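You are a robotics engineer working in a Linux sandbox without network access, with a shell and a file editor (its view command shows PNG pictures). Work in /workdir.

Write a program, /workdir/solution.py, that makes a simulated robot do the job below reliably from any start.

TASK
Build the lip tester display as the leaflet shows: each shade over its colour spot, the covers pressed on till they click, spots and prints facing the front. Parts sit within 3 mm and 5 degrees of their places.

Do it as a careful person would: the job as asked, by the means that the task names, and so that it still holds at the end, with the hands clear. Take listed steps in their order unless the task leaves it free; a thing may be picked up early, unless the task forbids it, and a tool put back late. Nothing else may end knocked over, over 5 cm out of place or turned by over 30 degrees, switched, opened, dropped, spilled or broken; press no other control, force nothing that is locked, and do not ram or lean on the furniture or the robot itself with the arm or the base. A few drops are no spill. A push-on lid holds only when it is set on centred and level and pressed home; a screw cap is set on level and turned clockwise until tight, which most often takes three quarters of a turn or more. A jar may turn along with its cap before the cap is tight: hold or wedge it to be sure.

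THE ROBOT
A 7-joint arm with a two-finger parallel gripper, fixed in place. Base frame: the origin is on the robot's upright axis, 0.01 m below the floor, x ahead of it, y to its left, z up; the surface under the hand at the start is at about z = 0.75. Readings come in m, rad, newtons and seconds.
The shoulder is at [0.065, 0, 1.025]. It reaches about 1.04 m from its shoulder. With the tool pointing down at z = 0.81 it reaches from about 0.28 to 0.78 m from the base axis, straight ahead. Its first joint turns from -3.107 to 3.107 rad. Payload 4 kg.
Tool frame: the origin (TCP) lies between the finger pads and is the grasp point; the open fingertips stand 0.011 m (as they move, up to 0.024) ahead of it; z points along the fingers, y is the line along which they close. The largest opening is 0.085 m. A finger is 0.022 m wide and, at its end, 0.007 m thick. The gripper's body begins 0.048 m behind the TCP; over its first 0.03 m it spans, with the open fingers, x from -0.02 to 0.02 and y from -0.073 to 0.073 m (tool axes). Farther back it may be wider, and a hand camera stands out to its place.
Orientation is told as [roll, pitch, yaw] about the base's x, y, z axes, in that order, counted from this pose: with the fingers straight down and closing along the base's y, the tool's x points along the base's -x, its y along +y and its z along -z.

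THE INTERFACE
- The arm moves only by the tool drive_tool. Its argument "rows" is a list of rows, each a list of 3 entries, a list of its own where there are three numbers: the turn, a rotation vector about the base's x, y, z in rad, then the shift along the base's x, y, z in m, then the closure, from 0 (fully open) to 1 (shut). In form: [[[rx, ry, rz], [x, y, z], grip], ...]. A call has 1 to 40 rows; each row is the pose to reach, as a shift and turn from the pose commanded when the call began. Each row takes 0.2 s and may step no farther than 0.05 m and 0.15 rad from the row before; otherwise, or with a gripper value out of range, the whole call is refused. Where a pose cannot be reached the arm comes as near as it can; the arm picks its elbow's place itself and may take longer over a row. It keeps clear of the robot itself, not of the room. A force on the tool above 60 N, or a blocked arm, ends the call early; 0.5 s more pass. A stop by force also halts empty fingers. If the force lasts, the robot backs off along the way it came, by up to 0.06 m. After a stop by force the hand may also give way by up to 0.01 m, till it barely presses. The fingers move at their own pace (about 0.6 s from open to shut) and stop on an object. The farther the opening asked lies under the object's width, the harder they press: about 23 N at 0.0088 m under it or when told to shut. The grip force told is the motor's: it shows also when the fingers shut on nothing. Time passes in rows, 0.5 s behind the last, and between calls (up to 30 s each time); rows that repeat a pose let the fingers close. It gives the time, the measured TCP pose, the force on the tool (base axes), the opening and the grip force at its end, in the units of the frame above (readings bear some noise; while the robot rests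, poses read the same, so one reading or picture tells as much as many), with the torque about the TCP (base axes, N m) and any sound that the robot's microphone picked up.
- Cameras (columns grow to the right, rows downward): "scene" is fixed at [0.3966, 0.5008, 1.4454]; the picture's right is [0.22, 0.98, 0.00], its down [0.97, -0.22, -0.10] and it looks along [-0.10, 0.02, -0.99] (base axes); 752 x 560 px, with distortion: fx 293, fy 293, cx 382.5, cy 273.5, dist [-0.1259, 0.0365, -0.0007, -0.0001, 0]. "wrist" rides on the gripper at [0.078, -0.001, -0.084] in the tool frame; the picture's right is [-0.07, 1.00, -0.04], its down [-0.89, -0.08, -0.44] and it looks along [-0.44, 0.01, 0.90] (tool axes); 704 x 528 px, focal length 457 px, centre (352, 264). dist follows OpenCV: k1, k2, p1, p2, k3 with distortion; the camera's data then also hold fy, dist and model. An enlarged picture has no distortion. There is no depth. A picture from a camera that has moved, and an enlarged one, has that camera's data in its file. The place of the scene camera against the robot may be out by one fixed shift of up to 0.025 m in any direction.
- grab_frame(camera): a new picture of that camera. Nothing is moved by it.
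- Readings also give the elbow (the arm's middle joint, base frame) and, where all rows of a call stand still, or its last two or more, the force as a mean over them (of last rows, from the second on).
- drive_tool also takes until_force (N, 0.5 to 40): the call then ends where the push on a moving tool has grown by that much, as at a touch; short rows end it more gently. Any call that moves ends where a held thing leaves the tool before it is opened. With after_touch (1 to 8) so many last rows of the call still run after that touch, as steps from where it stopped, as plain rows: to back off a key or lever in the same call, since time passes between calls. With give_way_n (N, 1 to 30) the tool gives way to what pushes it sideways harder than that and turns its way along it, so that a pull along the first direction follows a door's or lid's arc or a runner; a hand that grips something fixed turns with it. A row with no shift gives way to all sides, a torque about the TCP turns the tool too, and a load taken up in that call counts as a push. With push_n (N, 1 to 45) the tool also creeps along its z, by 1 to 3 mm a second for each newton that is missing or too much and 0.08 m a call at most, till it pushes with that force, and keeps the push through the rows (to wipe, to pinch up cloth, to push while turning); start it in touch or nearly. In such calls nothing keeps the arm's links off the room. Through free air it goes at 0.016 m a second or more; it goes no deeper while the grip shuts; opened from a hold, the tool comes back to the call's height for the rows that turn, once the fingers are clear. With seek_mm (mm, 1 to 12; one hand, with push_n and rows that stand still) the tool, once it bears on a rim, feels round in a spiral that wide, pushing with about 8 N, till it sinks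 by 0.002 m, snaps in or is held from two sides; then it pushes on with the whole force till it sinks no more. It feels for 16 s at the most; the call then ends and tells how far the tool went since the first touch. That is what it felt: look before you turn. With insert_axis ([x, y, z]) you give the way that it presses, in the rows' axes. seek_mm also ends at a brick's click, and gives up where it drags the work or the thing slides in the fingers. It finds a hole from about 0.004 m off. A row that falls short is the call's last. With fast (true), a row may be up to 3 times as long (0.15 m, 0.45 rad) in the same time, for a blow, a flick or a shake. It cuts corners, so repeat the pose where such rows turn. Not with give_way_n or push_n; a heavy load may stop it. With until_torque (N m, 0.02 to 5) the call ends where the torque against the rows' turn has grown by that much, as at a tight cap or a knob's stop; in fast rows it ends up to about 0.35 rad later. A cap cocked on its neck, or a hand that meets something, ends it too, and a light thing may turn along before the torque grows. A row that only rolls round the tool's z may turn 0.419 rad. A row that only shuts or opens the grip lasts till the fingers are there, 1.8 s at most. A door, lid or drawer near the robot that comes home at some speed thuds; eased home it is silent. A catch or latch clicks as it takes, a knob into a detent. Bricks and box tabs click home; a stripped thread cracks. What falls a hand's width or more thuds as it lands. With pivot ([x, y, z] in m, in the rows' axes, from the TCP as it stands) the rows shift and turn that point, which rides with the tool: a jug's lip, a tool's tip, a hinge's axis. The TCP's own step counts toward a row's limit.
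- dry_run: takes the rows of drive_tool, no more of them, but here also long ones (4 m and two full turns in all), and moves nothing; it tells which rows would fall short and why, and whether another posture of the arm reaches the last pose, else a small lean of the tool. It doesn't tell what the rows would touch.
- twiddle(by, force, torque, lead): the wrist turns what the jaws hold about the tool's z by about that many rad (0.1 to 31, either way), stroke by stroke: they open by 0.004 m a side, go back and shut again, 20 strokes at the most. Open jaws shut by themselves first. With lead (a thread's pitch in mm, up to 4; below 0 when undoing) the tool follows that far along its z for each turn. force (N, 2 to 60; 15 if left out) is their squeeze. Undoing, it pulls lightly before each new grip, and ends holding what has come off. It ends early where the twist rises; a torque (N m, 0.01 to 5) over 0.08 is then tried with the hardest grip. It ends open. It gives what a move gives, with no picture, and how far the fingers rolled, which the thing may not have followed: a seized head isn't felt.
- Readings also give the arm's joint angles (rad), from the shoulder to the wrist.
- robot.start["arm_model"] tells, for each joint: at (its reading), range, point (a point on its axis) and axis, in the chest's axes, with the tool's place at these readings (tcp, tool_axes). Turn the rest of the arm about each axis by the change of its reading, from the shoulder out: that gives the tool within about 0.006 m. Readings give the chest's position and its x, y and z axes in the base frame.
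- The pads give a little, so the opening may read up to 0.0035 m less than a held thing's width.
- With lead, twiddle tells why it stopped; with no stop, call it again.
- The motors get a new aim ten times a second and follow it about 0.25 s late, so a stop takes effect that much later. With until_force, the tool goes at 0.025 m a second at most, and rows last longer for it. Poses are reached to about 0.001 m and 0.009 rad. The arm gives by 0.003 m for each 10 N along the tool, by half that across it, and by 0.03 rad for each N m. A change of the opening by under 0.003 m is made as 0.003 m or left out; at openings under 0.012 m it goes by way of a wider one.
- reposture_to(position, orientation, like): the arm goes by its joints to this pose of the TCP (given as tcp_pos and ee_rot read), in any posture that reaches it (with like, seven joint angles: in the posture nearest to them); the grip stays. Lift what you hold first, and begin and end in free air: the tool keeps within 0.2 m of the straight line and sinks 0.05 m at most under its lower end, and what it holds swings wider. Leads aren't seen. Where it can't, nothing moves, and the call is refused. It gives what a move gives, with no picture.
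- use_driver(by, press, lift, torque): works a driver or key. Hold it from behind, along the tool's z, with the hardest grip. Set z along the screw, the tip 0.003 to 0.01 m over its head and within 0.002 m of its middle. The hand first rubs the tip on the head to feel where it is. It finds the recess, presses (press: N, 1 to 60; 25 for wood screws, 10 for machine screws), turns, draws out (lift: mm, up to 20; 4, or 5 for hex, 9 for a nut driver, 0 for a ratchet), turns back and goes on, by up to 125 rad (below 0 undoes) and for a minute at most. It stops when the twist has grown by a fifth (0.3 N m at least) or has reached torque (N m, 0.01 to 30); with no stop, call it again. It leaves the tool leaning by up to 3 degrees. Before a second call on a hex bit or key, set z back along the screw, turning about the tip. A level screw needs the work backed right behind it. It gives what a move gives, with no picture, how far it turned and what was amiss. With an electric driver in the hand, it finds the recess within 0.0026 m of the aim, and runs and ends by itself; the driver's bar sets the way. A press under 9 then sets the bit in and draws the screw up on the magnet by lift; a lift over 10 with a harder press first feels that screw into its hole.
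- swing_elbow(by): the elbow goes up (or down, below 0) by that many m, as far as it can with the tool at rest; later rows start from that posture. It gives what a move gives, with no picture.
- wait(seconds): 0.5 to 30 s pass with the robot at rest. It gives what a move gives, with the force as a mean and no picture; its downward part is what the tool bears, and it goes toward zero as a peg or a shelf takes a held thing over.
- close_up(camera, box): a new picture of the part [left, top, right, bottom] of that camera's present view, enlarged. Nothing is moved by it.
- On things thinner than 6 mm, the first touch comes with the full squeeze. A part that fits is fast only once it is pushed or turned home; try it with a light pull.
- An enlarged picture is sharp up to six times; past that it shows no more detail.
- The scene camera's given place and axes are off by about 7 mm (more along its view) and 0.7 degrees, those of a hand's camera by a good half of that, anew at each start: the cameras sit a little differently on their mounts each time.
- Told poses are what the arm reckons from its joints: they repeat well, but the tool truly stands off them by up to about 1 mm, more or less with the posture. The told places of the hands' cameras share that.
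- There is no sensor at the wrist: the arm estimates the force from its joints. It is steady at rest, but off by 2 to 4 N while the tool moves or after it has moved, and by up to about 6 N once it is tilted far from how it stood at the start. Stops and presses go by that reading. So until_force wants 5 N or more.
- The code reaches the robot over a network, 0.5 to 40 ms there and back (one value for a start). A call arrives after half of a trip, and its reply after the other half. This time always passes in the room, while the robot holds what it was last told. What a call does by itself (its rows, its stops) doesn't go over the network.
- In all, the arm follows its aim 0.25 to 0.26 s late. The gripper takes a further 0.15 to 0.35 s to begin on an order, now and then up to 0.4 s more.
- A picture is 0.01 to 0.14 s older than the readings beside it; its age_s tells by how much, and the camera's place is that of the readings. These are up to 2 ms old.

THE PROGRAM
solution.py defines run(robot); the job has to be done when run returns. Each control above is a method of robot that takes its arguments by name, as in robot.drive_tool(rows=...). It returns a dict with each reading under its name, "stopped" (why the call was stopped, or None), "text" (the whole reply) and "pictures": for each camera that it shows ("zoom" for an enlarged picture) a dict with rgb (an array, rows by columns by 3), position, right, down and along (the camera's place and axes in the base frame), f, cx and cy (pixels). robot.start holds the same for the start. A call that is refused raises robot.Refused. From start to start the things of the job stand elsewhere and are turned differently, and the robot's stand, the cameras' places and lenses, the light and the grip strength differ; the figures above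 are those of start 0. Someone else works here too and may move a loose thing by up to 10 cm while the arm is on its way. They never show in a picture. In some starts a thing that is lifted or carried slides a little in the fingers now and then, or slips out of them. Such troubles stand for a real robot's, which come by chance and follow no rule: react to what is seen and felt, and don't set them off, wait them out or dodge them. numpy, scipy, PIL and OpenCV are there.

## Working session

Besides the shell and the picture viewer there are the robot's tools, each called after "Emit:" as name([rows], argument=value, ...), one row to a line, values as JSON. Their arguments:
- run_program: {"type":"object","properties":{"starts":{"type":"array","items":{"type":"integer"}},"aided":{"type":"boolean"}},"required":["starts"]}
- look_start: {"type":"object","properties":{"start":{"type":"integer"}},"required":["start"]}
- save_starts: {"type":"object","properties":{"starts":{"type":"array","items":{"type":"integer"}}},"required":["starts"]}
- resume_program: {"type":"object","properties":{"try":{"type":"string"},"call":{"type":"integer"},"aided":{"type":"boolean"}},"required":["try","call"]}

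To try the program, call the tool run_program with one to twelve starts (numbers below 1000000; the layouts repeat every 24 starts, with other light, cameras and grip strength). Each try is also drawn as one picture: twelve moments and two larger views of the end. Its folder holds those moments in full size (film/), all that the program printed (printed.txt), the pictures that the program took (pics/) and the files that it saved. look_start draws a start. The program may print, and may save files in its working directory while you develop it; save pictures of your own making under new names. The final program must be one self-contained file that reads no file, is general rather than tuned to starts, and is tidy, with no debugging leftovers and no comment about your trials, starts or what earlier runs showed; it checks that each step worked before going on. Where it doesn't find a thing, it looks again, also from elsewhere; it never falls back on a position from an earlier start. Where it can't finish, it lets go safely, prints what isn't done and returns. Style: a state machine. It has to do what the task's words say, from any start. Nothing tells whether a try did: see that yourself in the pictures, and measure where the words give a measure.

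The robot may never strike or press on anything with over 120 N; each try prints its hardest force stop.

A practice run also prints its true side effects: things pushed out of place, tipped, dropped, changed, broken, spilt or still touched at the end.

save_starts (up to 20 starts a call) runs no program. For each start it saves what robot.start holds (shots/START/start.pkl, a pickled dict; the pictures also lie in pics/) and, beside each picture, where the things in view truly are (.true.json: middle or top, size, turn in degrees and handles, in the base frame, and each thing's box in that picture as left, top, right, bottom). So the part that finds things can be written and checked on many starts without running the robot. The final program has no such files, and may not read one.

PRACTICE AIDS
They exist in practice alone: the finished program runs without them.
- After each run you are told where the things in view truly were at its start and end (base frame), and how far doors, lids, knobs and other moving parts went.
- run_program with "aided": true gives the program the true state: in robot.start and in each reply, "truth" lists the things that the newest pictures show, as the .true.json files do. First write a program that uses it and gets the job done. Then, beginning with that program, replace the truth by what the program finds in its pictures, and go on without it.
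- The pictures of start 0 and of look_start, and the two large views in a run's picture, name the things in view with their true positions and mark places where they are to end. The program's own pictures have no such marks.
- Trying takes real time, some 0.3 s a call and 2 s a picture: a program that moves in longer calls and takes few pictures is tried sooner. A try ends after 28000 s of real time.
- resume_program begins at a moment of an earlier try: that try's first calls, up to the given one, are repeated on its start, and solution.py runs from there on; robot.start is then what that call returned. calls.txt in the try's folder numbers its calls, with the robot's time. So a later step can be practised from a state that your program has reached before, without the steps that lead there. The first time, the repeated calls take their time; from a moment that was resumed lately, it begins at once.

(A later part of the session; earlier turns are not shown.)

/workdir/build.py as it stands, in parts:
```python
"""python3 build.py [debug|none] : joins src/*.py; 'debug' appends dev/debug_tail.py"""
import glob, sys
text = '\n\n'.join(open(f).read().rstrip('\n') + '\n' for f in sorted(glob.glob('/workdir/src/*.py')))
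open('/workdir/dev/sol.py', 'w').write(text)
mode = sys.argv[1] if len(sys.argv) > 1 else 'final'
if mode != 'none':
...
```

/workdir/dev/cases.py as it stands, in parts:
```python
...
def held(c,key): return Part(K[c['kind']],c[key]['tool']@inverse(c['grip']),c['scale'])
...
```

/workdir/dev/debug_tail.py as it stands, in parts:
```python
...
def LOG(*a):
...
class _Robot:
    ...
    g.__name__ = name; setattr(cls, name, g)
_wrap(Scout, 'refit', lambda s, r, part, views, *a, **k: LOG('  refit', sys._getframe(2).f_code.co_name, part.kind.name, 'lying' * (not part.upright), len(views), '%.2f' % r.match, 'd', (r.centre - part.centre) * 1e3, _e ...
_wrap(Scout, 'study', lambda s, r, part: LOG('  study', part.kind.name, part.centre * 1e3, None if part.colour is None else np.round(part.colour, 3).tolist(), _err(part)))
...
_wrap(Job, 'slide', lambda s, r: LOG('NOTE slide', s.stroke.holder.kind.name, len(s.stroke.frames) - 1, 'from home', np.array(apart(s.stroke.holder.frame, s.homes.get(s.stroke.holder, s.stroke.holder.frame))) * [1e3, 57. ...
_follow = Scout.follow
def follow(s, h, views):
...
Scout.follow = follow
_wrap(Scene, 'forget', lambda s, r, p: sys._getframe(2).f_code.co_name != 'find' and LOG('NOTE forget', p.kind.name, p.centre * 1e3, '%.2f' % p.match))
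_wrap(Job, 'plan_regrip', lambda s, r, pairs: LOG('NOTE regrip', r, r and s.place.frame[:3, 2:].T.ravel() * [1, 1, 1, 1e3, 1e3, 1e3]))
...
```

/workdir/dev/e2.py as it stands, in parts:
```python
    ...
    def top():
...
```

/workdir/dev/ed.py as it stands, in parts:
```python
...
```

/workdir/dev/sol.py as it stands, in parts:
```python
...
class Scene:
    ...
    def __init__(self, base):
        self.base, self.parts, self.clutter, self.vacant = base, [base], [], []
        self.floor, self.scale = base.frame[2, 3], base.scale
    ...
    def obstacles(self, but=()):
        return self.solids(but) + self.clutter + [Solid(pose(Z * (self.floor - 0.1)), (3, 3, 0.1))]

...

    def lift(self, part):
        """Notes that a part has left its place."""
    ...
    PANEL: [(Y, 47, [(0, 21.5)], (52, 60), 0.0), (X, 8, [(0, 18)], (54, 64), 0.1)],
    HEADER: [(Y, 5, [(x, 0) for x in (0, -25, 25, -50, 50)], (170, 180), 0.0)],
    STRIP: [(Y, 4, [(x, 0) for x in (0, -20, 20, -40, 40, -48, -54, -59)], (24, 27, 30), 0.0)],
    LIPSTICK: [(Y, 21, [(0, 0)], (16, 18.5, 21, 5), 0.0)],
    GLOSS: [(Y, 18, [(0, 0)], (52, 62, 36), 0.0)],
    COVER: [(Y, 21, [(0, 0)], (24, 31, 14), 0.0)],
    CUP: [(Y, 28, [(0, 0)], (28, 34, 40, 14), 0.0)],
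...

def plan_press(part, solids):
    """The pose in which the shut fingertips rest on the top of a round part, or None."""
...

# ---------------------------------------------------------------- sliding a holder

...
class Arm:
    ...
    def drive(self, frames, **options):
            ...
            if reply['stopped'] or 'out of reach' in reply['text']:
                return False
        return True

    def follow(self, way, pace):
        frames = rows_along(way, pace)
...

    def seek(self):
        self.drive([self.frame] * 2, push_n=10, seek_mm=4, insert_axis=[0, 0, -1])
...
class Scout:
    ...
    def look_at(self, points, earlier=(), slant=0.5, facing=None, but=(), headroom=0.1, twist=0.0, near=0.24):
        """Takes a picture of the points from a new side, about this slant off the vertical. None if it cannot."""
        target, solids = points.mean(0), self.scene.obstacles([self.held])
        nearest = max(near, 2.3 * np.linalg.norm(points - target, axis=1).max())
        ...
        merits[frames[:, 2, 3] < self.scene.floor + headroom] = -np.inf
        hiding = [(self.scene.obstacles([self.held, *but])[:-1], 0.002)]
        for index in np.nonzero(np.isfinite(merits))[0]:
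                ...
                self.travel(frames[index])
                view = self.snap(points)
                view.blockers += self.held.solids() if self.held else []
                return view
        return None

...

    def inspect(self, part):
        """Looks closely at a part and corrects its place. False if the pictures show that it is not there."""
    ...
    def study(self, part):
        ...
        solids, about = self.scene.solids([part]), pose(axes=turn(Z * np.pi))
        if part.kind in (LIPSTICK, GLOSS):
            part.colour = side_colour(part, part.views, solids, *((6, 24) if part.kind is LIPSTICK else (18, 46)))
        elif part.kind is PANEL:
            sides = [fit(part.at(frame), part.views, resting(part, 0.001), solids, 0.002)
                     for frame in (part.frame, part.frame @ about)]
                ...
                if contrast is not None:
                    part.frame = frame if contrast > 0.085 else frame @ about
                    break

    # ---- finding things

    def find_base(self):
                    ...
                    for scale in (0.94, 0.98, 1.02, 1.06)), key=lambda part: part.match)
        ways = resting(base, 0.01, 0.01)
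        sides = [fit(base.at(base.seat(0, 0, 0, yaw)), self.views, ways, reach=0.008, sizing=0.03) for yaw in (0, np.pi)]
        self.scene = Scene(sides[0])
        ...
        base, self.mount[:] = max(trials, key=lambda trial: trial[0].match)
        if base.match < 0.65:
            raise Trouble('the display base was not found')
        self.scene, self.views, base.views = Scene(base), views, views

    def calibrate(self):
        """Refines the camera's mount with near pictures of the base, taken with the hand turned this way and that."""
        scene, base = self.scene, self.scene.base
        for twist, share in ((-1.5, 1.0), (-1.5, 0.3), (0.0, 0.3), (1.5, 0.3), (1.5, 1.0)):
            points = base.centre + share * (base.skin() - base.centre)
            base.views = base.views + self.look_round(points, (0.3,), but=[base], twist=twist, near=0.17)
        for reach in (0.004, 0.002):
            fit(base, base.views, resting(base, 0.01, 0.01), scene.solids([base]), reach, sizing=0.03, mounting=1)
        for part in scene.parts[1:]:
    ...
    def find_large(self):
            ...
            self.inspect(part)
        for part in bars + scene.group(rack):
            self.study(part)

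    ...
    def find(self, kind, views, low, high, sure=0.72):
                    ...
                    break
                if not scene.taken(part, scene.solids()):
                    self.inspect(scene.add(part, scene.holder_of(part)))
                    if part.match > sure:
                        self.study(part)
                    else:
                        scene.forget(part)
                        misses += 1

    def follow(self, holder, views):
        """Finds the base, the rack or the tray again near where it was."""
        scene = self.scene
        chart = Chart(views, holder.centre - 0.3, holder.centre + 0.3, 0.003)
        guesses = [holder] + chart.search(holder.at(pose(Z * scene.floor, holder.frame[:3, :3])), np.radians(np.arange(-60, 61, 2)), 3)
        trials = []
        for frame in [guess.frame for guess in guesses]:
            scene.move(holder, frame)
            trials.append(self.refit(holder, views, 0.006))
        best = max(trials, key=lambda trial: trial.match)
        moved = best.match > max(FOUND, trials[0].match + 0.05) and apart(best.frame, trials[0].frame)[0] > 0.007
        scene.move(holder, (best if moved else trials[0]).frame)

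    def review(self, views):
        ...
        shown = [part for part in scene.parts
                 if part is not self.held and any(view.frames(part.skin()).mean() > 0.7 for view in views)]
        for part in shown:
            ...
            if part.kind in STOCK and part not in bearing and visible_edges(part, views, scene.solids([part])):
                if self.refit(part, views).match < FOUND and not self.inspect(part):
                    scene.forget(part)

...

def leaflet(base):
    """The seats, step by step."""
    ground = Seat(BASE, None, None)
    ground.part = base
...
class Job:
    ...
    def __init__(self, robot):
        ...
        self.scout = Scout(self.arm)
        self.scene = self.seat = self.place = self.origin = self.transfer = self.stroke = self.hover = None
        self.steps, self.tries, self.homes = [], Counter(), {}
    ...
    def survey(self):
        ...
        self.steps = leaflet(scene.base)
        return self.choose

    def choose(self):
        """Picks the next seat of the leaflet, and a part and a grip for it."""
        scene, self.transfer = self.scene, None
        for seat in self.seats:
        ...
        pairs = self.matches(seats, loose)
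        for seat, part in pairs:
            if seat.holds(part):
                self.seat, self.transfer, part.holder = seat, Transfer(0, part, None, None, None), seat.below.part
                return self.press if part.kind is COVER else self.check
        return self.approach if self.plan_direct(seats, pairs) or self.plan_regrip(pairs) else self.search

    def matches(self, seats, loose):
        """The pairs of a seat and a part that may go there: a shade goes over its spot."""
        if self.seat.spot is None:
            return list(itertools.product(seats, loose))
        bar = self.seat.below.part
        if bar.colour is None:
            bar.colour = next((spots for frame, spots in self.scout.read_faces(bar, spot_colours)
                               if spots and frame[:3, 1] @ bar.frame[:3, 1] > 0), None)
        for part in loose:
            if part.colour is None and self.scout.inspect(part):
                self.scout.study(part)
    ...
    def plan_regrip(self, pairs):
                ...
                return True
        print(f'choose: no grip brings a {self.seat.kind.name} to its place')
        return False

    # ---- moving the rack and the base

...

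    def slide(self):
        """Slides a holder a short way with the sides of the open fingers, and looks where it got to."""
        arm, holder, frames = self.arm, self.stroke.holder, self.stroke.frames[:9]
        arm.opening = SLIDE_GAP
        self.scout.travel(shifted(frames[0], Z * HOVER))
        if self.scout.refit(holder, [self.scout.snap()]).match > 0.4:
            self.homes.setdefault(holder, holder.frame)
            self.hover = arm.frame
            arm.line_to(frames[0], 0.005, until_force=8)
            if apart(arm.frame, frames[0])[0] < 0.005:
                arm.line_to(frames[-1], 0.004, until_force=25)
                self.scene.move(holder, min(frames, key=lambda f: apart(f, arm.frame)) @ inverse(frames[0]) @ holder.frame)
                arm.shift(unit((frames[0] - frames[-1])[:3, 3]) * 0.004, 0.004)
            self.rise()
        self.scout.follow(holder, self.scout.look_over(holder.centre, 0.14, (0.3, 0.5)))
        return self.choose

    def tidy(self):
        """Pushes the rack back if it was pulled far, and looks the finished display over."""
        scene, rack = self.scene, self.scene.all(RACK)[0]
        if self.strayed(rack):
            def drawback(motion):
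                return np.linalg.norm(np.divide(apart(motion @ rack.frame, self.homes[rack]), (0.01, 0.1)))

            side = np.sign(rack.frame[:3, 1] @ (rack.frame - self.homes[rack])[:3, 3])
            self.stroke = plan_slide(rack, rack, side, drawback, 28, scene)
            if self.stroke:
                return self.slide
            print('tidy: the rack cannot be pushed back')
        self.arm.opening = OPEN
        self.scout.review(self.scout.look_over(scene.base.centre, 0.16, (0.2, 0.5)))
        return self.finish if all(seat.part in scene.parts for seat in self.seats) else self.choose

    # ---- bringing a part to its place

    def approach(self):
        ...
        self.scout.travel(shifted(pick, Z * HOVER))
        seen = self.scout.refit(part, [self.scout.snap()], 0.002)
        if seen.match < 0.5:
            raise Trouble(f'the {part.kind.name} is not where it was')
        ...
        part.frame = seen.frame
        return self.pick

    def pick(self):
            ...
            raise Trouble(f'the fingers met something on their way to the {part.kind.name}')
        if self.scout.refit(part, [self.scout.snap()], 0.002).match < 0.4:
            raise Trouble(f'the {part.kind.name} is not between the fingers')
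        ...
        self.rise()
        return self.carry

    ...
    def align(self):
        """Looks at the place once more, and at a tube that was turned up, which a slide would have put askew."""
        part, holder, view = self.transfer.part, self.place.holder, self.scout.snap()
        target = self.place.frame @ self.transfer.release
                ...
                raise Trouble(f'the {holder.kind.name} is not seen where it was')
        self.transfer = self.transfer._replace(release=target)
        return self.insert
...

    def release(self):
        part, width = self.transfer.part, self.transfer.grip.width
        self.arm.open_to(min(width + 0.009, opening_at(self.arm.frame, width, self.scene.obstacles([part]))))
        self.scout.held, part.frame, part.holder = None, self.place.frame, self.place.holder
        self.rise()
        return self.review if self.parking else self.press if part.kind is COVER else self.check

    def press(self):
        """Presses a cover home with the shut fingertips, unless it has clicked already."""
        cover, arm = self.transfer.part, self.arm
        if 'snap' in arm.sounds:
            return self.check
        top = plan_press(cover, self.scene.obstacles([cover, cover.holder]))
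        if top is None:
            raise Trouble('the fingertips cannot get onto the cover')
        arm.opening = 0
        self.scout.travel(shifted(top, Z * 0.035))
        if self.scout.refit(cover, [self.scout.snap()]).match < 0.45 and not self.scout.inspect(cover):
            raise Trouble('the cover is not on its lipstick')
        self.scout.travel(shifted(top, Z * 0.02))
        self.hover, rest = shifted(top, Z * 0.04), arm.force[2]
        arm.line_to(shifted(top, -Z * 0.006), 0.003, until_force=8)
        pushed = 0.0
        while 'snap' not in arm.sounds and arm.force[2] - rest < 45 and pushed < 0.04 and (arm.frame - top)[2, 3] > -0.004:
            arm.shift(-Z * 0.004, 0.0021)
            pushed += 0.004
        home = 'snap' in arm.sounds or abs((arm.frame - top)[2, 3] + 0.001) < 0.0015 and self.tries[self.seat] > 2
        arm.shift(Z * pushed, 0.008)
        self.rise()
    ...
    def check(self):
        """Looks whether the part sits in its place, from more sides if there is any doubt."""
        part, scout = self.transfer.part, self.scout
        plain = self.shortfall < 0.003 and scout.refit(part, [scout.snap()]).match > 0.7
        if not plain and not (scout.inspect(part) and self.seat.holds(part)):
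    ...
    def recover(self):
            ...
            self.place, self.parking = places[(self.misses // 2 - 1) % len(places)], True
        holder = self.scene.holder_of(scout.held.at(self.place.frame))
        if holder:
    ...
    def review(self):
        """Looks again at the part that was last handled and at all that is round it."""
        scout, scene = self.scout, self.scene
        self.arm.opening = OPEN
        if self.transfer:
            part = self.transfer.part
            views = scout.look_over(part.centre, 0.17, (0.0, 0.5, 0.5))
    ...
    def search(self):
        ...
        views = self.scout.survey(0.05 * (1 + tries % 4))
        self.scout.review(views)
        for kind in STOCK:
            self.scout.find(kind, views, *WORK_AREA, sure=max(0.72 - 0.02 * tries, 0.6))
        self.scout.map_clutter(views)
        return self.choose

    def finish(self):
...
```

```bash
cd /workdir/dev && grep -h "firm" ../runs/021*/log.txt | awk '{print $(NF-1), $NF}' | grep lying | sort | tr '\n' ';'; echo; grep -h "firm" ../runs/021*/log.txt | grep -v lying | awk '{print $NF}' | sort | head -12 | tr '\n' ' '; python3 - <<'EOF'
from ed import *
# ---- scout
cut(S,"        ways = resting(base, 0.01, 0.01)\n        sides","        if base.match < 0.65:",'''        ways, self.scene = resting(base, 0.01, 0.01), Scene(base)
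        views = self.views + self.look_round(base.skin(), (0.0, 0.65, 0.65, 0.65), but=[base], headroom=0.27)
        mount = np.eye(4)
        for reach in (0.016, 0.016, 0.012, 0.003):
            trials = []
            for yaw in (0, np.pi):
                self.mount[:] = mount
                side = fit(base.at(base.seat(0, 0, 0, yaw)), views, ways, reach=reach, sizing=0.03, mounting=1)
                trials.append((side, self.mount.copy()))
            base, mount = max(trials, key=lambda trial: trial[0].match)
        self.mount[:] = mount if base.match >= 0.65 else np.eye(4)
''')
sub(S,"        target, solids = points.mean(0), self.scene.obstacles([self.held])","        target, solids = points.mean(0), self.scene.obstacles()")
sub(S,"hiding = [(self.scene.obstacles([self.held, *but])[:-1], 0.002)]","hiding = [(self.scene.solids(but) + self.scene.clutter, 0.002)]")
sub(S,'''                view = self.snap(points)
                view.blockers += self.held.solids() if self.held else []
                return view
''','''                return self.snap(points)
''')
sub(S,"    def inspect(self, part):",'''    def glance(self, part, least, slack=0.002):
        """The part's pose, corrected by a picture from where the hand is. None if that shows it is not there."""
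        views = [self.snap()]
        if not visible_edges(part, views, self.scene.solids([part])):
            return part.frame
        seen = self.refit(part, views, slack)
        return seen.frame if seen.match > least else None

    def inspect(self, part):''')
cut(S,"        if part.kind in (LIPSTICK, GLOSS):","            sides = [fit(",'''        if part.kind is LIPSTICK:
            part.colour = side_colour(part, part.views, solids, 6, 24)
        elif part.kind is GLOSS:
            low_views = self.look_round(part.skin(), (0.85,), but=[part]) if part.upright else []
            colours = (side_colour(part, views, solids, 30, 49) for views in (low_views, part.views))
            part.colour = next((colour for colour in colours if colour is not None), None)
        elif part.kind in (PANEL, TRAY):
''')
sub(S,'''                    part.frame = frame if contrast > 0.085 else frame @ about
                    break
''','''                    part.frame = frame if contrast > 0.085 else frame @ about
                    break
        part.views = []
''')
sub(S,"        for part in bars + scene.group(rack):\n","        for part in bars + scene.group(rack) + scene.all(TRAY):\n")
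sub(S,'''                    if part.match > sure:
                        self.study(part)
''','''                    if part.match > sure:
                        scene.missed.pop(kind, None)
                        self.study(part)
''')
sub(S,'''        moved = best.match > max(FOUND, trials[0].match + 0.05) and apart(best.frame, trials[0].frame)[0] > 0.007
        scene.move(holder, (best if moved else trials[0]).frame)''','''        scene.move(holder, (best if best.match > max(FOUND, trials[0].match + 0.05) else trials[0]).frame)''')
sub(S,"                 if part is not self.held and any(","                 if any(")
sub(S,'''and not self.inspect(part):
                    scene.forget(part)''','''and not self.inspect(part):
                    scene.miss(part)''')
sub(S,"        self.scene, self.views, base.views = Scene(base), views, views","        self.scene, self.views = Scene(base), views")
sub(S,'''        scene, base = self.scene, self.scene.base
        for twist''','''        scene, base, views = self.scene, self.scene.base, list(self.views)
        for twist''')
sub(S,"base.views = base.views + self.look_round(","views += self.look_round(")
sub(S,"fit(base, base.views, resting(base, 0.01, 0.01)","fit(base, views, resting(base, 0.01, 0.01)")
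# ---- scene
sub(C,"self.base, self.parts, self.clutter, self.vacant = base, [base], [], []","self.base, self.parts, self.clutter, self.vacant, self.missed = base, [base], [], [], {}")
sub(C,"        return self.solids(but) + self.clutter + [Solid(pose(Z * (self.floor - 0.1)), (3, 3, 0.1))]",'''        table = Solid(pose(Z * (self.floor - 0.1)), (3, 3, 0.1))
        return [*self.solids(but), *self.clutter, *itertools.chain(*self.missed.values()), table]''')
sub(C,"    def lift(self, part):",'''    def miss(self, part):
        """Forgets a part that is not seen any more. The arm keeps clear of its place till it turns up."""
        self.missed[part.kind] = part.solids()
        self.forget(part)

    def lift(self, part):''')
# ---- arm
sub(A,"    def seek(self):",'''    def rest(self, seconds):
        self.note(self.robot.wait(seconds=seconds))

    def seek(self):''')
# ---- plan
sub(P,"[(x, 0) for x in (0, -25, 25, -50, 50)], (170, 180), 0.0)]","[(0, 0)], (170, 180), 0.0), (Y, 5, [(-25, 0), (25, 0)], (170, 180), 0.8)]")
sub(P,"(24, 31, 14), 0.0)]","(24, 31, 14, 3, -6), 0.0)]")
sub(P,"(16, 18.5, 21, 5), 0.0)]","(16, 18.5, 21, 5, -5), 0.0)]")
sub(P,"(52, 62, 36), 0.0)]","(52, 62, 36, 20), 0.0)]")
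cut(P,"def plan_press(","# ---------------------------------------------------------------- sliding",'''def touches(point):
    """Tool poses in which the shut fingertips rest on a point, and how awkward each is."""
    frames = []
    for tilt in np.linspace(-0.3, 0.3, 7):
        axes = tilted_tool(Y, tilt)
        corner = np.array([-0.009 * np.sign(round(axes[2, 0], 6)), 0, tip_reach(0)])
        frames.append(pose(point) @ SPINS @ pose(-axes @ corner, axes))
    frames = np.vstack(frames)
    return frames, 30 * (1 + frames[:, 2, 2])


def plan_press(part, solids):
    """The pose in which the shut fingertips rest on the top of a standing tube, or None."""
    frames, costs = touches(part.point(0, 0, part.kind.height / MM))
    costs += pose_costs(frames, empty_hand(0), solids)
    return frames[costs.argmin()] if np.isfinite(costs).any() else None


# The tool's pose on top of a part, the shift of the fingertips and that of the part.
Drag = namedtuple('Drag', 'part frame shift travel')


def plan_drag(part, solids):
    """The drag with the fingertips that gets a part clearest of its neighbours, or None. A lying tube rolls."""
    skin, hand = part.skin(), empty_hand(0)

    def room(travel):
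        distance = np.min([solid.distance(skin + travel) for solid in solids[:-1]], axis=0).clip(None, 0.05)
        return distance.min() + distance.mean() - 0.3 * max(np.linalg.norm((part.centre + travel)[:2]), 0.68)

    shifts = [0.026 * level(angle) for angle in np.radians(np.arange(0, 360, 15))]
    travels = [(shift + part.axis * (shift @ part.axis)) / 2 if part.kind.tubes else shift for shift in shifts]
    frames, costs = touches(np.r_[part.centre[:2], skin[:, 2].max()])
    costs += pose_costs(frames, hand, solids)
    for shift, travel in sorted(zip(shifts, travels), key=lambda pair: -room(pair[1])):
        total = costs + pose_costs(pose(shift) @ frames, hand, solids) - np.abs(frames[:, :3, 0] @ unit(shift))
        if room(travel) > room(0) + 0.002 and np.isfinite(total).any():
            return Drag(part, frames[total.argmin()], shift, travel)
    return None


''')
# ---- job
sub(J,"self.scene = self.seat = self.place = self.origin = self.transfer = self.stroke = self.hover = None","self.scene = self.seat = self.part = self.place = self.origin = self.transfer = self.stroke = self.hover = None")
sub(J,"scene, self.transfer = self.scene, None","scene, self.part = self.scene, None")
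cut(J,"        for seat, part in pairs:\n            if seat.holds(part):","    def matches(",'''        for seat, part in pairs:
            if seat.holds(part):
                self.seat, self.part, part.holder = seat, part, seat.below.part
                return self.press if part.kind is COVER else self.check
        pairs = [(seat, part) for seat, part in pairs if not any(seat.barred_by(p) for p in loose if p is not part)]
        if self.plan_direct(seats, pairs) or self.plan_regrip(pairs):
            self.part = self.transfer.part
            return self.approach
        low = [part for part in loose if not part.upright or part.kind in BARS]
        self.stroke = next(filter(None, (plan_drag(part, scene.obstacles([part])) for part in low)), None)
        if self.stroke:
            return self.drag
        print(f'choose: no grip brings a {self.seat.kind.name} to its place')
        return self.search

''')
sub(J,"""        print(f'choose: no grip brings a {self.seat.kind.name} to its place')
        return False
""","        return False\n")
sub(J,"\n\ndef leaflet(base):",'''
    def barred_by(self, part):
        return any(solid.distance(self.filled.skin()).min() < 0 for solid in part.solids())


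def leaflet(base):''')
sub(J,"    # ---- moving the rack and the base","    # ---- making room")
cut(J,"    def slide(self):","    def tidy(self):",'''    def slide(self):
        """Slides a holder a short way with the sides of the open fingers, and looks where it got to."""
        arm, holder, frames = self.arm, self.stroke.holder, self.stroke.frames[:9]
        arm.opening = SLIDE_GAP
        self.scout.travel(shifted(frames[0], Z * HOVER))
        if self.scout.glance(holder, 0.4, 0.003) is not None:
            self.homes.setdefault(holder, holder.frame)
            self.hover, give = arm.frame, unit((frames[-1] - frames[0])[:3, 3]) * 0.006
            arm.line_to(frames[0], 0.005, until_force=8)
            if apart(arm.frame, frames[0])[0] < 0.005:
                arm.line_to(shifted(frames[-1], give), 0.004, until_force=25)
                arm.shift(-give, 0.004)
                reached = min(frames, key=lambda frame: apart(frame, arm.frame))
                self.scene.move(holder, reached @ inverse(frames[0]) @ holder.frame)
            self.rise()
        self.scout.follow(holder, self.scout.look_over(holder.centre, 0.14, (0.3, 0.5)))
        return self.choose

    def drag(self):
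        """Draws a part away from its neighbours with the fingertips on its top."""
        arm, (self.part, top, shift, travel) = self.arm, self.stroke
        arm.opening = 0
        self.scout.travel(shifted(top, Z * 0.035))
        if self.scout.glance(self.part, 0.4) is not None:
            self.hover = arm.frame
            arm.line_to(shifted(top, -Z * 0.006), 0.002, until_force=6)
            if apart(arm.frame, top)[0] < 0.004:
                pressed = shifted(arm.frame, -Z * 0.0025)
                arm.drive([shifted(pressed, shift * max(share, 0)) for share in np.linspace(-0.2, 1, 17)])
                self.scene.move(self.part, shifted(self.part.frame, travel))
            self.rise()
        return self.review

''')
cut(J,"        seen = self.scout.refit(part, [self.scout.snap()], 0.002)\n        if seen.match < 0.5:","        return self.pick",'''        seen = self.scout.glance(part, 0.5)
        if seen is None:
            raise Trouble(f'the {part.kind.name} is not where it was')
        self.transfer = self.transfer._replace(pick=seen @ inverse(part.frame) @ pick)
        part.frame = seen
''')
sub(J,"if self.scout.refit(part, [self.scout.snap()], 0.002).match < 0.4:","if self.tries[self.seat] < 4 and self.scout.glance(part, 0.4) is None:")
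cut(J,"        part, holder, view = self.transfer.part, self.place.holder","        self.transfer = self.transfer._replace(release=target)",'''        part, holder, target = self.part, self.place.holder, self.place.frame @ self.transfer.release
        turned_up = part.kind.tubes and self.origin.frame[2, 2] < 0.9
        wary = not self.misses and self.tries[self.seat] < 4
        seen = holder and self.scout.glance(holder, 0.55, 0.003)
        if seen is not None:
            target = seen @ inverse(holder.frame) @ target
        elif holder and wary:
            self.misses += 1
            raise Trouble(f'the {holder.kind.name} is not seen where it was')
        if turned_up and wary and firmness(part, self.scout.snap()) < 0.4:
            self.misses += 1
            raise Trouble(f'the {part.kind.name} has slid in the fingers')
''')
cut(J,"    def release(self):","    def press(self):",'''    def release(self):
        """Lets go. The tall header first comes to rest between the barely open fingers."""
        part, arm, width = self.part, self.arm, self.transfer.grip.width
        self.scout.held, part.frame, part.holder = None, self.place.frame, self.place.holder
        if part.kind is HEADER:
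            arm.open_to(width + 0.0037)
            arm.rest(6)
            arm.shift(Z * 0.035, 0.002)
        else:
            arm.open_to(min(width + 0.009, opening_at(arm.frame, width, self.scene.obstacles([part]))))
        self.rise()
        return self.review if self.parking else {COVER: self.press, HEADER: self.straighten}.get(part.kind, self.check)

    def straighten(self):
        """If the header has come to lean in its slot, it is pinched upright and let go once more."""
        arm, home = self.arm, self.transfer.release @ self.transfer.grip.frame
        arm.rest(3)
        seen = self.scout.glance(self.part, 0.6)
        self.tries[self.part] += 1
        if seen is None or between(seen[:3, 2], Z) < 0.016 or self.tries[self.part] > 8:
            return self.check
        arm.opening, self.hover = 0.032, arm.frame
        arm.line_to(shifted(home, Z * HOVER), 0.005)
        arm.line_to(shifted(home, Z * 0.003), 0.005, until_force=8)
        arm.open_to(0)
        return self.release

''')
sub(J,"cover, arm = self.transfer.part, self.arm","cover, arm = self.part, self.arm")
sub(J,"if self.scout.refit(cover, [self.scout.snap()]).match < 0.45 and not","if self.scout.glance(cover, 0.45) is None and not")
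sub(J,"        part, scout = self.transfer.part, self.scout\n        plain = self.shortfall < 0.003 and","        part, scout = self.part, self.scout\n        plain = self.shortfall < 0.003 and")
cut(J,"        holder = self.scene.holder_of(scout.held.at(self.place.frame))","        return self.carry","")
cut(J,"        if self.transfer:\n            part = self.transfer.part","        return self.choose",'''        if part:
            views = scout.look_over(part.centre, 0.17, (0.0, 0.5, 0.5))
            scout.review(views)
            if part in scene.parts and not (scout.inspect(part) and (part.holder or part.match > 0.7)):
                scene.miss(part)
            for kind in STOCK:
                scout.find(kind, views, part.centre - 0.3, part.centre + 0.3)
        if self.misses:
            scout.review(scout.look_over(scene.base.centre, 0.17, (0.0, 0.5)))
            self.misses = 0
''')
sub(J,'''        """Looks again at the part that was last handled and at all that is round it."""
        scout, scene = self.scout, self.scene''','''        """Looks again round the part that was last handled, and at the display if the part would not go in."""
        scout, scene, part = self.scout, self.scene, self.part''')
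sub(J,"        self.scout.review(views)\n        for kind in STOCK:\n            self.scout.find(kind, views, *WORK_AREA","        self.scout.review(views)\n        for seat in self.seats:\n            if seat.kind is self.seat.kind and not seat.part:\n                self.scout.confirm(seat.filled, 0.65)\n        for kind in STOCK:\n            self.scout.find(kind, views, *WORK_AREA")
cut(S,"                if not scene.taken(part, scene.solids()):","    def follow(",'''                if not scene.taken(part, scene.solids()):
                    misses += not self.confirm(part, sure)

    def confirm(self, part, sure):
        """Adds a missing part to the scene if a close look bears out that it is there."""
        scene = self.scene
        if len(scene.all(part.kind)) < STOCK[part.kind] and not scene.taken(part, scene.solids(scene.all(LIPSTICK))):
            self.inspect(scene.add(part, scene.holder_of(part)))
            if part.match > sure:
                scene.missed.pop(part.kind, None)
                self.study(part)
            else:
                scene.forget(part)
        return part in scene.parts

''')
sub(S," and not scene.taken(part, scene.solids(scene.all(LIPSTICK))):",":")
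sub(J,"            if seat.kind is self.seat.kind and not seat.part:\n","            if seat.kind is self.seat.kind and not any(seat.barred_by(part) for part in self.scene.all(seat.kind)):\n")
sub(D,"sys._getframe(2).f_code.co_name, part.kind.name","[n for n in (sys._getframe(2).f_code.co_name, sys._getframe(3).f_code.co_name) if n != 'glance'][0], part.kind.name")
sub(D,"!= 'find' and","!= 'confirm' and")
sub(D,"_follow = Scout.follow","""_wrap(Job, 'drag', lambda s, r: LOG('NOTE drag', s.part.kind.name, s.stroke.travel * 1e3))
_wrap(Job, 'straighten', lambda s, r: r == s.release and LOG('NOTE again'))
_follow = Scout.follow""")
EOF
cd .. && python3 build.py debug && cd dev && export OMP_NUM_THREADS=1 && cat > a.py <<'EOF'
from t23 import *
from st import draw
j=job_of(33); sc=j.scene
for p in sc.all(PANEL):
    print('panel',p.centre,np.degrees(heading(p.frame[:3,0])))
    for seat in j.steps[0]: print('  direct',seat.foot,np.degrees(heading(seat.place.frame[:3,0])),bool(j.transfer_of(p,p.frame,seat.place.frame)))
    for pl in sc.stops(p): print('   ',pl.holder.kind.name,pl.frame[:3,3].round(3),round(np.degrees(heading(pl.frame[:3,0]))),bool(j.transfer_of(p,p.frame,pl.frame)),[bool(j.transfer_of(p,pl.frame,s.place.frame)) for s in j.steps[0]])
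    so=sc.obstacles([p])
    print([(round(g.width*1e3),round(np.degrees(between(g.frame[:3,2],-Z))),round(float(ease((p.frame@g.frame)[None])[0]),1),round(float(empty_hand(g.width+.006).room((p.frame@g.frame)[None],so,.003)[0]*1e3),1)) for g in grips_on(p) if ease((p.frame@g.frame)[None])[0]<9])
EOF
python3 a.py
```

```text
0.32 lying;0.32 lying;0.65 lying;0.69 lying;0.71 lying;0.82 lying;0.84 lying;0.85 lying;0.87 lying;0.87 lying;
0.66 0.67 0.70 0.71 0.71 0.73 0.73 0.73 0.74 0.76 0.76 0.76 panel [0.163 0.772 0.798] -134.0
  direct (-95, 10, 8) 32.812734276603166 True
  direct (95, 10, 8) 32.812734276603166 False
    display base [0.294 0.512 0.758] 33 True [True, True]
    display base [0.294 0.512 0.758] -147 True [True, True]
    display base [0.451 0.613 0.758] 33 False [True, True]
    display base [0.451 0.613 0.758] -147 True [True, False]
    panel rack [0.163 0.772 0.755] 46 False [True, True]
    panel rack [0.163 0.772 0.755] -134 True [True, False]
[(46, 16, 0.7, 2.7), (46, 16, 0.4, -5.5), (46, 24, 0.2, 3.0), (46, 24, 0.1, -3.9), (46, 32, 0.2, 3.0), (46, 32, 0.1, 3.0), (46, 40, 0.3, 3.0), (46, 40, 0.2, 3.0), (46, 48, 0.6, 3.0), (46, 48, 0.5, 3.0), (46, 56, 1.1, 2.2), (46, 56, 1.0, 2.2), (46, 64, 1.7, 0.5), (46, 64, 1.9, 0.5), (46, 16, 0.8, 2.7), (46, 16, 0.5, -2.8), (46, 24, 0.2, 3.0), (46, 24, 0.1, -3.9), (46, 32, 0.2, 3.0), (46, 32, 0.1, 3.0), (46, 40, 0.3, 3.0), (46, 40, 0.2, 3.0), (46, 48, 0.6, 3.0), (46, 48, 0.5, 3.0), (46, 56, 1.0, 3.0), (46, 56, 1.0, 3.0), (46, 64, 1.6, 2.8), (46, 64, 1.8, 2.8), (8, 24, 0.5, -6.4), (8, 24, 0.5, -6.4), (8, 32, 0.1, -6.4), (8, 32, 0.1, -6.4), (8, 40, 0.1, -6.4), (8, 40, 0.1, -6.4), (8, 48, 0.2, -6.4), (8, 48, 0.1, -6.4), (8, 56, 0.2, -5.3), (8, 56, 0.2, -5.3), (8, 64, 0.5, -3.3), (8, 64, 0.5, -3.3), (8, 24, 0.6, -6.4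), (8, 24, 0.6, -6.4), (8, 32, 0.1, -6.4), (8, 32, 0.1, -6.4), (8, 40, 0.1, -6.4), (8, 40, 0.1, -6.4), (8, 48, 0.1, -6.4), (8, 48, 0.1, -6.4), (8, 56, 0.2, -5.3), (8, 56, 0.2, -5.3), (8, 64, 0.5, -3.3), (8, 64, 0.4, -3.3)]
panel [0.136 0.744 0.798] -134.0
  direct (-95, 10, 8) 32.812734276603166 True
  direct (95, 10, 8) 32.812734276603166 False
    display base [0.294 0.512 0.758] 33 True [True, True]
    display base [0.294 0.512 0.758] -147 True [True, True]
    panel rack [0.136 0.744 0.755] 46 False [True, True]
    panel rack [0.136 0.744 0.755] -134 True [True, False]
    display base [0.451 0.613 0.758] 33 False [True, True]
    display base [0.451 0.613 0.758] -147 True [True, False]
[(46, 10, 0.6, 3.0), (46, 10, 0.3, -4.3), (46, 16, 0.3, 3.0), (46, 16, 0.1, -2.1), (46, 24, 0.2, 3.0), (46, 24, 0.1, 3.0), (46, 32, 0.3, 3.0), (46, 32, 0.2, 3.0), (46, 40, 0.5, 3.0), (46, 40, 0.4, 3.0), (46, 48, 0.8, 3.0), (46, 48, 0.8, 3.0), (46, 56, 1.3, 3.0), (46, 56, 1.3, 3.0), (46, 64, 1.9, 0.7), (46, 64, 2.2, 3.0), (46, 10, 0.7, 3.0), (46, 10, 0.4, -4.3), (46, 16, 0.3, 3.0), (46, 16, 0.1, -2.1), (46, 24, 0.2, 3.0), (46, 24, 0.1, 3.0), (46, 32, 0.3, 3.0), (46, 32, 0.2, 3.0), (46, 40, 0.4, 3.0), (46, 40, 0.4, 3.0), (46, 48, 0.8, 3.0), (46, 48, 0.7, 3.0), (46, 56, 1.3, 3.0), (46, 56, 1.3, 3.0), (46, 64, 1.8, 3.0), (46, 64, 2.1, 3.0), (8, 10, 0.9, 3.0), (8, 10, 0.8, 3.0), (8, 16, 0.3, 3.0), (8, 16, 0.2, 3.0), (8, 24, 0.1, 3.0), (8, 24, 0.1, 3.0), (8, 32, 0.1, 3.0), (8, 32, 0.1, 3.0), (8, 40, 0.1, 3.0), (8, 40, 0.1, 3.0), (8, 48, 0.2, 3.0), (8, 48, 0.2, 3.0), (8, 56, 0.3, 3.0), (8, 56, 0.3, 3.0), (8, 64, 0.6, 3.0), (8, 64, 0.6, 3.0), (8, 10, 1.0, 3.0), (8, 10, 0.9, 3.0), (8, 16, 0.3, 3.0), (8, 16, 0.3, 3.0), (8, 24, 0.1, 3.0), (8, 24, 0.1, 3.0), (8, 32, 0.1, 3.0), (8, 32, 0.1, 3.0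), (8, 40, 0.1, 3.0), (8, 40, 0.1, 3.0), (8, 48, 0.2, 3.0), (8, 48, 0.1, 3.0), (8, 56, 0.3, 3.0), (8, 56, 0.3, 3.0), (8, 64, 0.5, 3.0), (8, 64, 0.5, 3.0)]
```

```bash
cd /workdir && ls && wc -l src/* && cat src/10_head.py src/20_kit.py
```

```text
build.py
dev
pics
resume.py
runs
shots
solution.py
src
start0
   141 src/10_head.py
   170 src/20_kit.py
   259 src/30_vision.py
   294 src/40_scene.py
   361 src/50_plan.py
    64 src/60_arm.py
   312 src/70_scout.py
   471 src/80_job.py
  2072 total
"""Builds the lip tester display.

The wrist camera finds the parts by fitting edge models of the kit, a planner chooses grasps that are in reach
and clear of everything seen, and each part is felt into its seat. A state machine runs the leaflet's steps.
Lengths are in metres, except in the kit's drawings, which are in millimetres at nominal size.
Poses are 4 x 4 matrices in the base frame.
"""
import itertools
from collections import Counter, namedtuple
from contextlib import suppress
from functools import lru_cache

import cv2
import numpy as np
from numpy.linalg import inv as inverse
from scipy.cluster.hierarchy import fclusterdata
from scipy.optimize import linear_sum_assignment
from scipy.spatial.transform import Rotation

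X, Y, Z = np.eye(3)
MM = 0.001


class Trouble(Exception):
    """A step did not work out."""


# ---------------------------------------------------------------- geometry

def unit(v):
    v = np.asarray(v, float)
    return v / np.maximum(np.linalg.norm(v, axis=-1, keepdims=True), 1e-12)


def wrap(angle):
    return (angle + np.pi) % (2 * np.pi) - np.pi


def heading(v):
    return np.arctan2(v[1], v[0])


def level(angle):
    """The level unit vector with this heading."""
    return np.array([np.cos(angle), np.sin(angle), 0.0])


def between(a, b):
    return np.arccos(np.clip(unit(a) @ unit(b), -1, 1))


def turn(rotvec):
    return cv2.Rodrigues(np.asarray(rotvec, float))[0]


def rotvec_of(matrix):
    return Rotation.from_matrix(matrix[:3, :3]).as_rotvec()


def pose(position=(0, 0, 0), axes=np.eye(3)):
    result = np.eye(4)
    result[:3, :3], result[:3, 3] = axes, position
    return result


def apply(frame, points):
    return np.asarray(points, float) @ frame[:3, :3].T + frame[:3, 3]


def shifted(frame, shift):
    return pose(frame[:3, 3] + shift, frame[:3, :3])


def turned(frame, rotvec, pivot):
    rotation = turn(rotvec)
    return pose(pivot + rotation @ (frame[:3, 3] - pivot), rotation @ frame[:3, :3])


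def swing(a, b):
    """The smallest rotation vector that takes direction a to direction b."""
    return unit(np.cross(a, b)) * between(a, b)


def apart(a, b):
    """Distance and angle between two poses."""
    cosine = (np.sum(a[:3, :3] * b[:3, :3]) - 1) / 2
    return np.linalg.norm(a[:3, 3] - b[:3, 3]), np.arccos(np.clip(cosine, -1, 1))


class Solid:
    """A box, or a cylinder about its own z."""

    def __init__(self, frame, half, round_=False):
        self.frame, self.half, self.round = frame, np.asarray(half, float), round_
        self.centre, self.radius = frame[:3, 3], np.linalg.norm(half)

    def moved(self, frame):
        return Solid(frame @ self.frame, self.half, self.round)

    def distance(self, points):
        """Signed distance of points from the surface."""
        q = np.abs((points - self.centre) @ self.frame[:3, :3])
        if self.round:
            q = np.stack([np.hypot(q[..., 0], q[..., 1]), q[..., 2]], -1) - self.half[1:]
        else:
            q = q - self.half
        return np.linalg.norm(np.maximum(q, 0), axis=-1) + np.minimum(q.max(-1), 0)

    def hides(self, points, eye, grow):
        """Which points have this solid, grown by a margin, between them and the eye."""
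        half = self.half + grow
        start = (points - self.centre) @ self.frame[:3, :3]
        way = (eye - points) @ self.frame[:3, :3] + 1e-12
        a, b = (-half - start) / way, (half - start) / way
        enter, leave = np.minimum(a, b), np.maximum(a, b)
        if self.round:
            square = (way[:, :2] ** 2).sum(1)
            middle = -(start[:, :2] * way[:, :2]).sum(1) / square
            spread = middle ** 2 - ((start[:, :2] ** 2).sum(1) - half[0] ** 2) / square
            spread = np.sign(spread) * np.sqrt(np.abs(spread))
            enter[:, 0], leave[:, 0] = middle - spread, middle + spread
        return np.maximum(enter.max(1), 0) < np.minimum(leave.min(1), 1)

    def surface(self, step):
        """Points all over the surface, about a step apart."""
        axes = [np.linspace(-1, 1, int(np.ceil(2 * h / step)) + 1) for h in self.half]
        grid = np.stack(np.meshgrid(*axes), -1).reshape(-1, 3)
        grid = grid[np.abs(grid).max(1) == 1]
        if self.round:
            grid[:, :2] = unit(grid[:, :2]) * np.abs(grid[:, :2]).max(1, keepdims=True)
        return apply(self.frame, grid * self.half)


def box(x, y, z, round_=False):
    """A solid from its spans in mm; a single number stands for a span to both sides."""
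    spans = np.array([(-s, s) if np.isscalar(s) else sorted(s) for s in (x, y, z)], float) * MM
    return Solid(pose(spans.mean(1)), (spans[:, 1] - spans[:, 0]) / 2, round_)


def rod(radius, low, high):
    return box(radius, radius, (low, high), True)
# ---------------------------------------------------------------- the kit
# Each part has its origin in the middle of its foot, z up and its front toward -y.
# Edges are rows of a point and the edge's direction there.

def line(a, b, count):
    a, b = np.array(a, float), np.array(b, float)
    share = (np.arange(count)[:, None] + 1) / (count + 1)
    return np.hstack([(a + share * (b - a)) * MM, np.tile(unit(b - a), (count, 1))])


def outline(corners, step):
    pairs = zip(corners, corners[1:])
    return np.vstack([line(a, b, max(1, round(np.linalg.norm(np.subtract(a, b)) / step))) for a, b in pairs])


def rectangle(width, depth, z, step, x=0.0, y=0.0):
    signs = [(-1, -1), (1, -1), (1, 1), (-1, 1), (-1, -1)]
    return outline([(x + i * width / 2, y + j * depth / 2, z) for i, j in signs], step)


def circle(radius, z, count, x=0.0, y=0.0):
    angle = np.arange(count) * 2 * np.pi / count
    cos, sin = np.cos(angle), np.sin(angle)
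    return np.c_[(x + radius * cos) * MM, (y + radius * sin) * MM, np.full(count, z * MM), -sin, cos, 0 * angle]


def card_edges(width, thickness, height, step):
    corners = [(-width / 2, height), (-width / 2, 0), (width / 2, 0), (width / 2, height)]
    faces = [outline([(x, y, z) for x, z in corners], height / 8) for y in (-thickness / 2, thickness / 2)]
    ends = [line((x, -thickness / 2, z), (x, thickness / 2, z), 2) for x, z in corners]
    return [rectangle(width, thickness, height, step)] + faces + ends


class Kind:
    """The drawing of one kind of thing. Tubes are (radius, low, high) of round parts and give their silhouettes."""

    def __init__(self, name, edges, solids, tubes=()):
        self.name, self.edges, self.solids, self.tubes = name, np.vstack(edges), solids, tubes
        self.height = max(s.centre[2] + s.half[2] for s in solids)
        self.skin = np.vstack([s.surface(0.006 if s.radius < 0.07 else 0.01) for s in solids])


POCKETS = (-60, -20, 20, 60)
TRAY_POCKETS = (-63, -21, 21, 63)
PANEL_PROFILE = [(-45, 0), (-45, 36), (-33, 36), (-33, 46), (-17, 46), (-17, 36), (-2, 36), (-2, 76), (13.5, 76),
                 (13.5, 86), (29.5, 86), (29.5, 76), (45, 76), (45, 0), (-45, 0)]

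BASE = Kind('display base',
            [rectangle(230, 154, 24, 6), rectangle(9.6, 92, 24, 12, 95, 10), rectangle(9.6, 92, 24, 12, -95, 10),
             rectangle(164, 7.5, 24, 16, 0, 67), rectangle(123.5, 6.7, 24, 16, -40, -61.5),
             circle(15.2, 24, 20, 62, -55)],
            [box(115, 77, (0, 24))])
PANEL = Kind('side panel',
             [outline([(x, y, z) for y, z in PANEL_PROFILE], 5) for x in (-4, 4)]
             + [line((-4, y, z), (4, y, z), 3 if z else 6) for y, z in PANEL_PROFILE[1:]],
             [box(4, 45, (0, 36)), box(4, (-2, 45), (30, 76)), box(4, (-33, -17), (30, 47)),
              box(4, (13.5, 29.5), (70, 87))])
LIPSTICK_BAR, GLOSS_BAR = (
    Kind(name,
         [rectangle(216, 38, 18, 6)] + [rectangle(9.1, 17.2, 18, 5, x) for x in (-95, 95)]
         + [circle(radius + chamfer, z, 12, x) for x in POCKETS for chamfer, z in ((0, 17.4), (1.7, 18))],
         [box(108, 19, (0, 18))])
    for name, radius in (('lipstick bar', 10.9), ('gloss bar', 9.4)))
HEADER = Kind('header card', card_edges(160, 5, 200, 8), [box(80, 2.5, (0, 200))])
STRIP = Kind('price strip', card_edges(120, 4, 38, 6), [box(60, 2, (0, 38))])
LIPSTICK = Kind('lipstick',
                [circle(10.2, 0.5, 24), circle(10.4, 28, 24), circle(7, 48, 16), circle(2, 67, 4)],
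                [rod(10.5, 0, 28), rod(7, 27, 48), rod(5.7, 47, 60), rod(2.5, 59, 67)],
                [(10.5, 0, 28), (7, 28, 48), (5.7, 48, 58)])
GLOSS = Kind('lip gloss', [circle(9, 0.5, 24), circle(9, 52, 16), circle(9, 81.3, 24)], [rod(9, 0, 81.5)],
             [(9, 0, 82)])
COVER = Kind('cover', [circle(10.4, 0, 32), circle(10.5, 42, 16), circle(10.5, 45.3, 24)], [rod(10.5, 0, 45.5)],
             [(10.4, 0, 45)])
CUP = Kind('wand cup', [circle(13.7, 0.5, 28), circle(13.9, 49.7, 24), circle(11, 50, 20)],
           [rod(14, 0, 50), rod(9, 49, 63)], [(14, 0, 50)])
RACK = Kind('panel rack', [rectangle(190, 150, 26, 6, 0, 1.5)], [box(95, (-73.5, 76.5), (0, 26))])
FULL_RACK = Kind('full rack', [RACK.edges, rectangle(120, 4, 43, 10, 0, -56.5), rectangle(160, 5, 205, 10, 0, 56.5)],
                 RACK.solids)
TRAY = Kind('tester tray', [rectangle(173, 172, 14, 8)] + [circle(11.4, 14, 12, x, 2.5) for x in TRAY_POCKETS],
            [box(86.5, 86, (0, 14))])
BARS = (LIPSTICK_BAR, GLOSS_BAR)
BASE_SLOTS = ((PANEL, (-95, 10, 8)), (PANEL, (95, 10, 8)), (CUP, (62, -55, 8)), (STRIP, (-40, -61.5, 8)),
              (HEADER, (0, 67, 8)))
RACK_SLOTS = ((STRIP, -56.5, 0.0), (PANEL, -19.4, np.pi / 2), (PANEL, 19.4, np.pi / 2), (HEADER, 56.5, 0.0))


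class Part:
    """A thing on the table and where it is believed to be."""

    def __init__(self, kind, frame, scale):
        self.kind, self.frame, self.scale = kind, frame, scale
        self.match = 0.0
        self.colour = None
        self.holder = None
        self.views = []

    def at(self, frame):
        return Part(self.kind, frame, self.scale)

    def point(self, *place):
        """Where a place of the drawing is."""
        return apply(self.frame, np.array(place, float) * MM * self.scale)

    def seat(self, x, y, z, yaw=0.0):
        """The pose of something that stands at a place of the drawing."""
        return pose(self.point(x, y, z), self.frame[:3, :3] @ turn(Z * yaw))

    @property
    def centre(self):
        return self.point(0, 0, self.kind.height / MM / 2)

    @property
    def axis(self):
        return self.frame[:3, 2]

    @property
    def upright(self):
        return self.axis[2] > 0.9

    def solids(self):
        return [Solid(self.frame @ pose(s.centre * self.scale), s.half * self.scale, s.round)
                for s in self.kind.solids]

    def skin(self):
        return apply(self.frame, self.kind.skin * self.scale)

    def edges(self, eye):
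        """Edge points and directions in the part's own frame, with the silhouettes that this eye sees."""
        edges = [self.kind.edges]
        eye = apply(inverse(self.frame), eye) / self.scale
        for radius, low, high in self.kind.tubes:
            ratio = radius * MM / max(np.hypot(eye[0], eye[1]), 1e-9)
            if ratio < 0.3:
                for side in (-1, 1):
                    rim = level(heading(eye) + side * np.arccos(ratio)) * radius
                    edges.append(line(rim + Z * low, rim + Z * high, round((high - low) / 5)))
        edges = np.vstack(edges)
        return edges[:, :3], edges[:, 3:]


# ---------------------------------------------------------------- the hand

OPEN = 0.085


def tip_reach(gap):
    """How far the fingertips stand ahead of the TCP at this opening."""
    return np.sqrt(0.057 ** 2 - (gap / 2 - 0.006) ** 2) - 0.0327


def link(a, b, width):
    """A bar of the finger's linkage between two joints (y, z)."""
    a, b = np.r_[0, a] * MM, np.r_[0, b] * MM
    along = unit(b - a)
    return box(width, 6.5, (-4, np.linalg.norm(b - a) / MM + 4)).moved(pose(a, np.c_[X, np.cross(along, X), along]))


def finger_solids(gap):
    g, t = gap / 2 / MM, tip_reach(gap) / MM
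    root, inner, outer = np.array([(13.2, -77.5), (g + 7.5, t - 44.5), (g + 25.5, t - 51)])
    knuckle = [np.interp(g, (0, 13.5, 42.5), places) for places in ((55.5, 59.5, 64), (-63.7, -70, -87.6))]
    finger = [box(11, (g, g + 7.5), (t - 37.5, t)), box(7.5, (g + 7, g + 13.3), (t - 40, t - 7)),
              link(inner, outer, 14), link(inner, (2 * inner + root) / 3, 14), link((3 * inner + 2 * root) / 5, root, 19.5),
              link(outer, knuckle, 14), link(knuckle, (35, -87), 7)]
    return [solid.moved(pose(axes=turn(Z * angle))) for solid in finger for angle in (0, np.pi)]


HAND_BODY = [box(15, 24, (-64, -49)), box(20, 43, (-100, -64)), box(30, 36, (-100, -78)), rod(41, -340, -96),
             box((60, 102), 22, (-135, -88)), box((38, 70), 10, (-142, -115)), box((38, 86), 47, (-180, -145)),
             box((-56, -28), 20, (-130, -86))]
```

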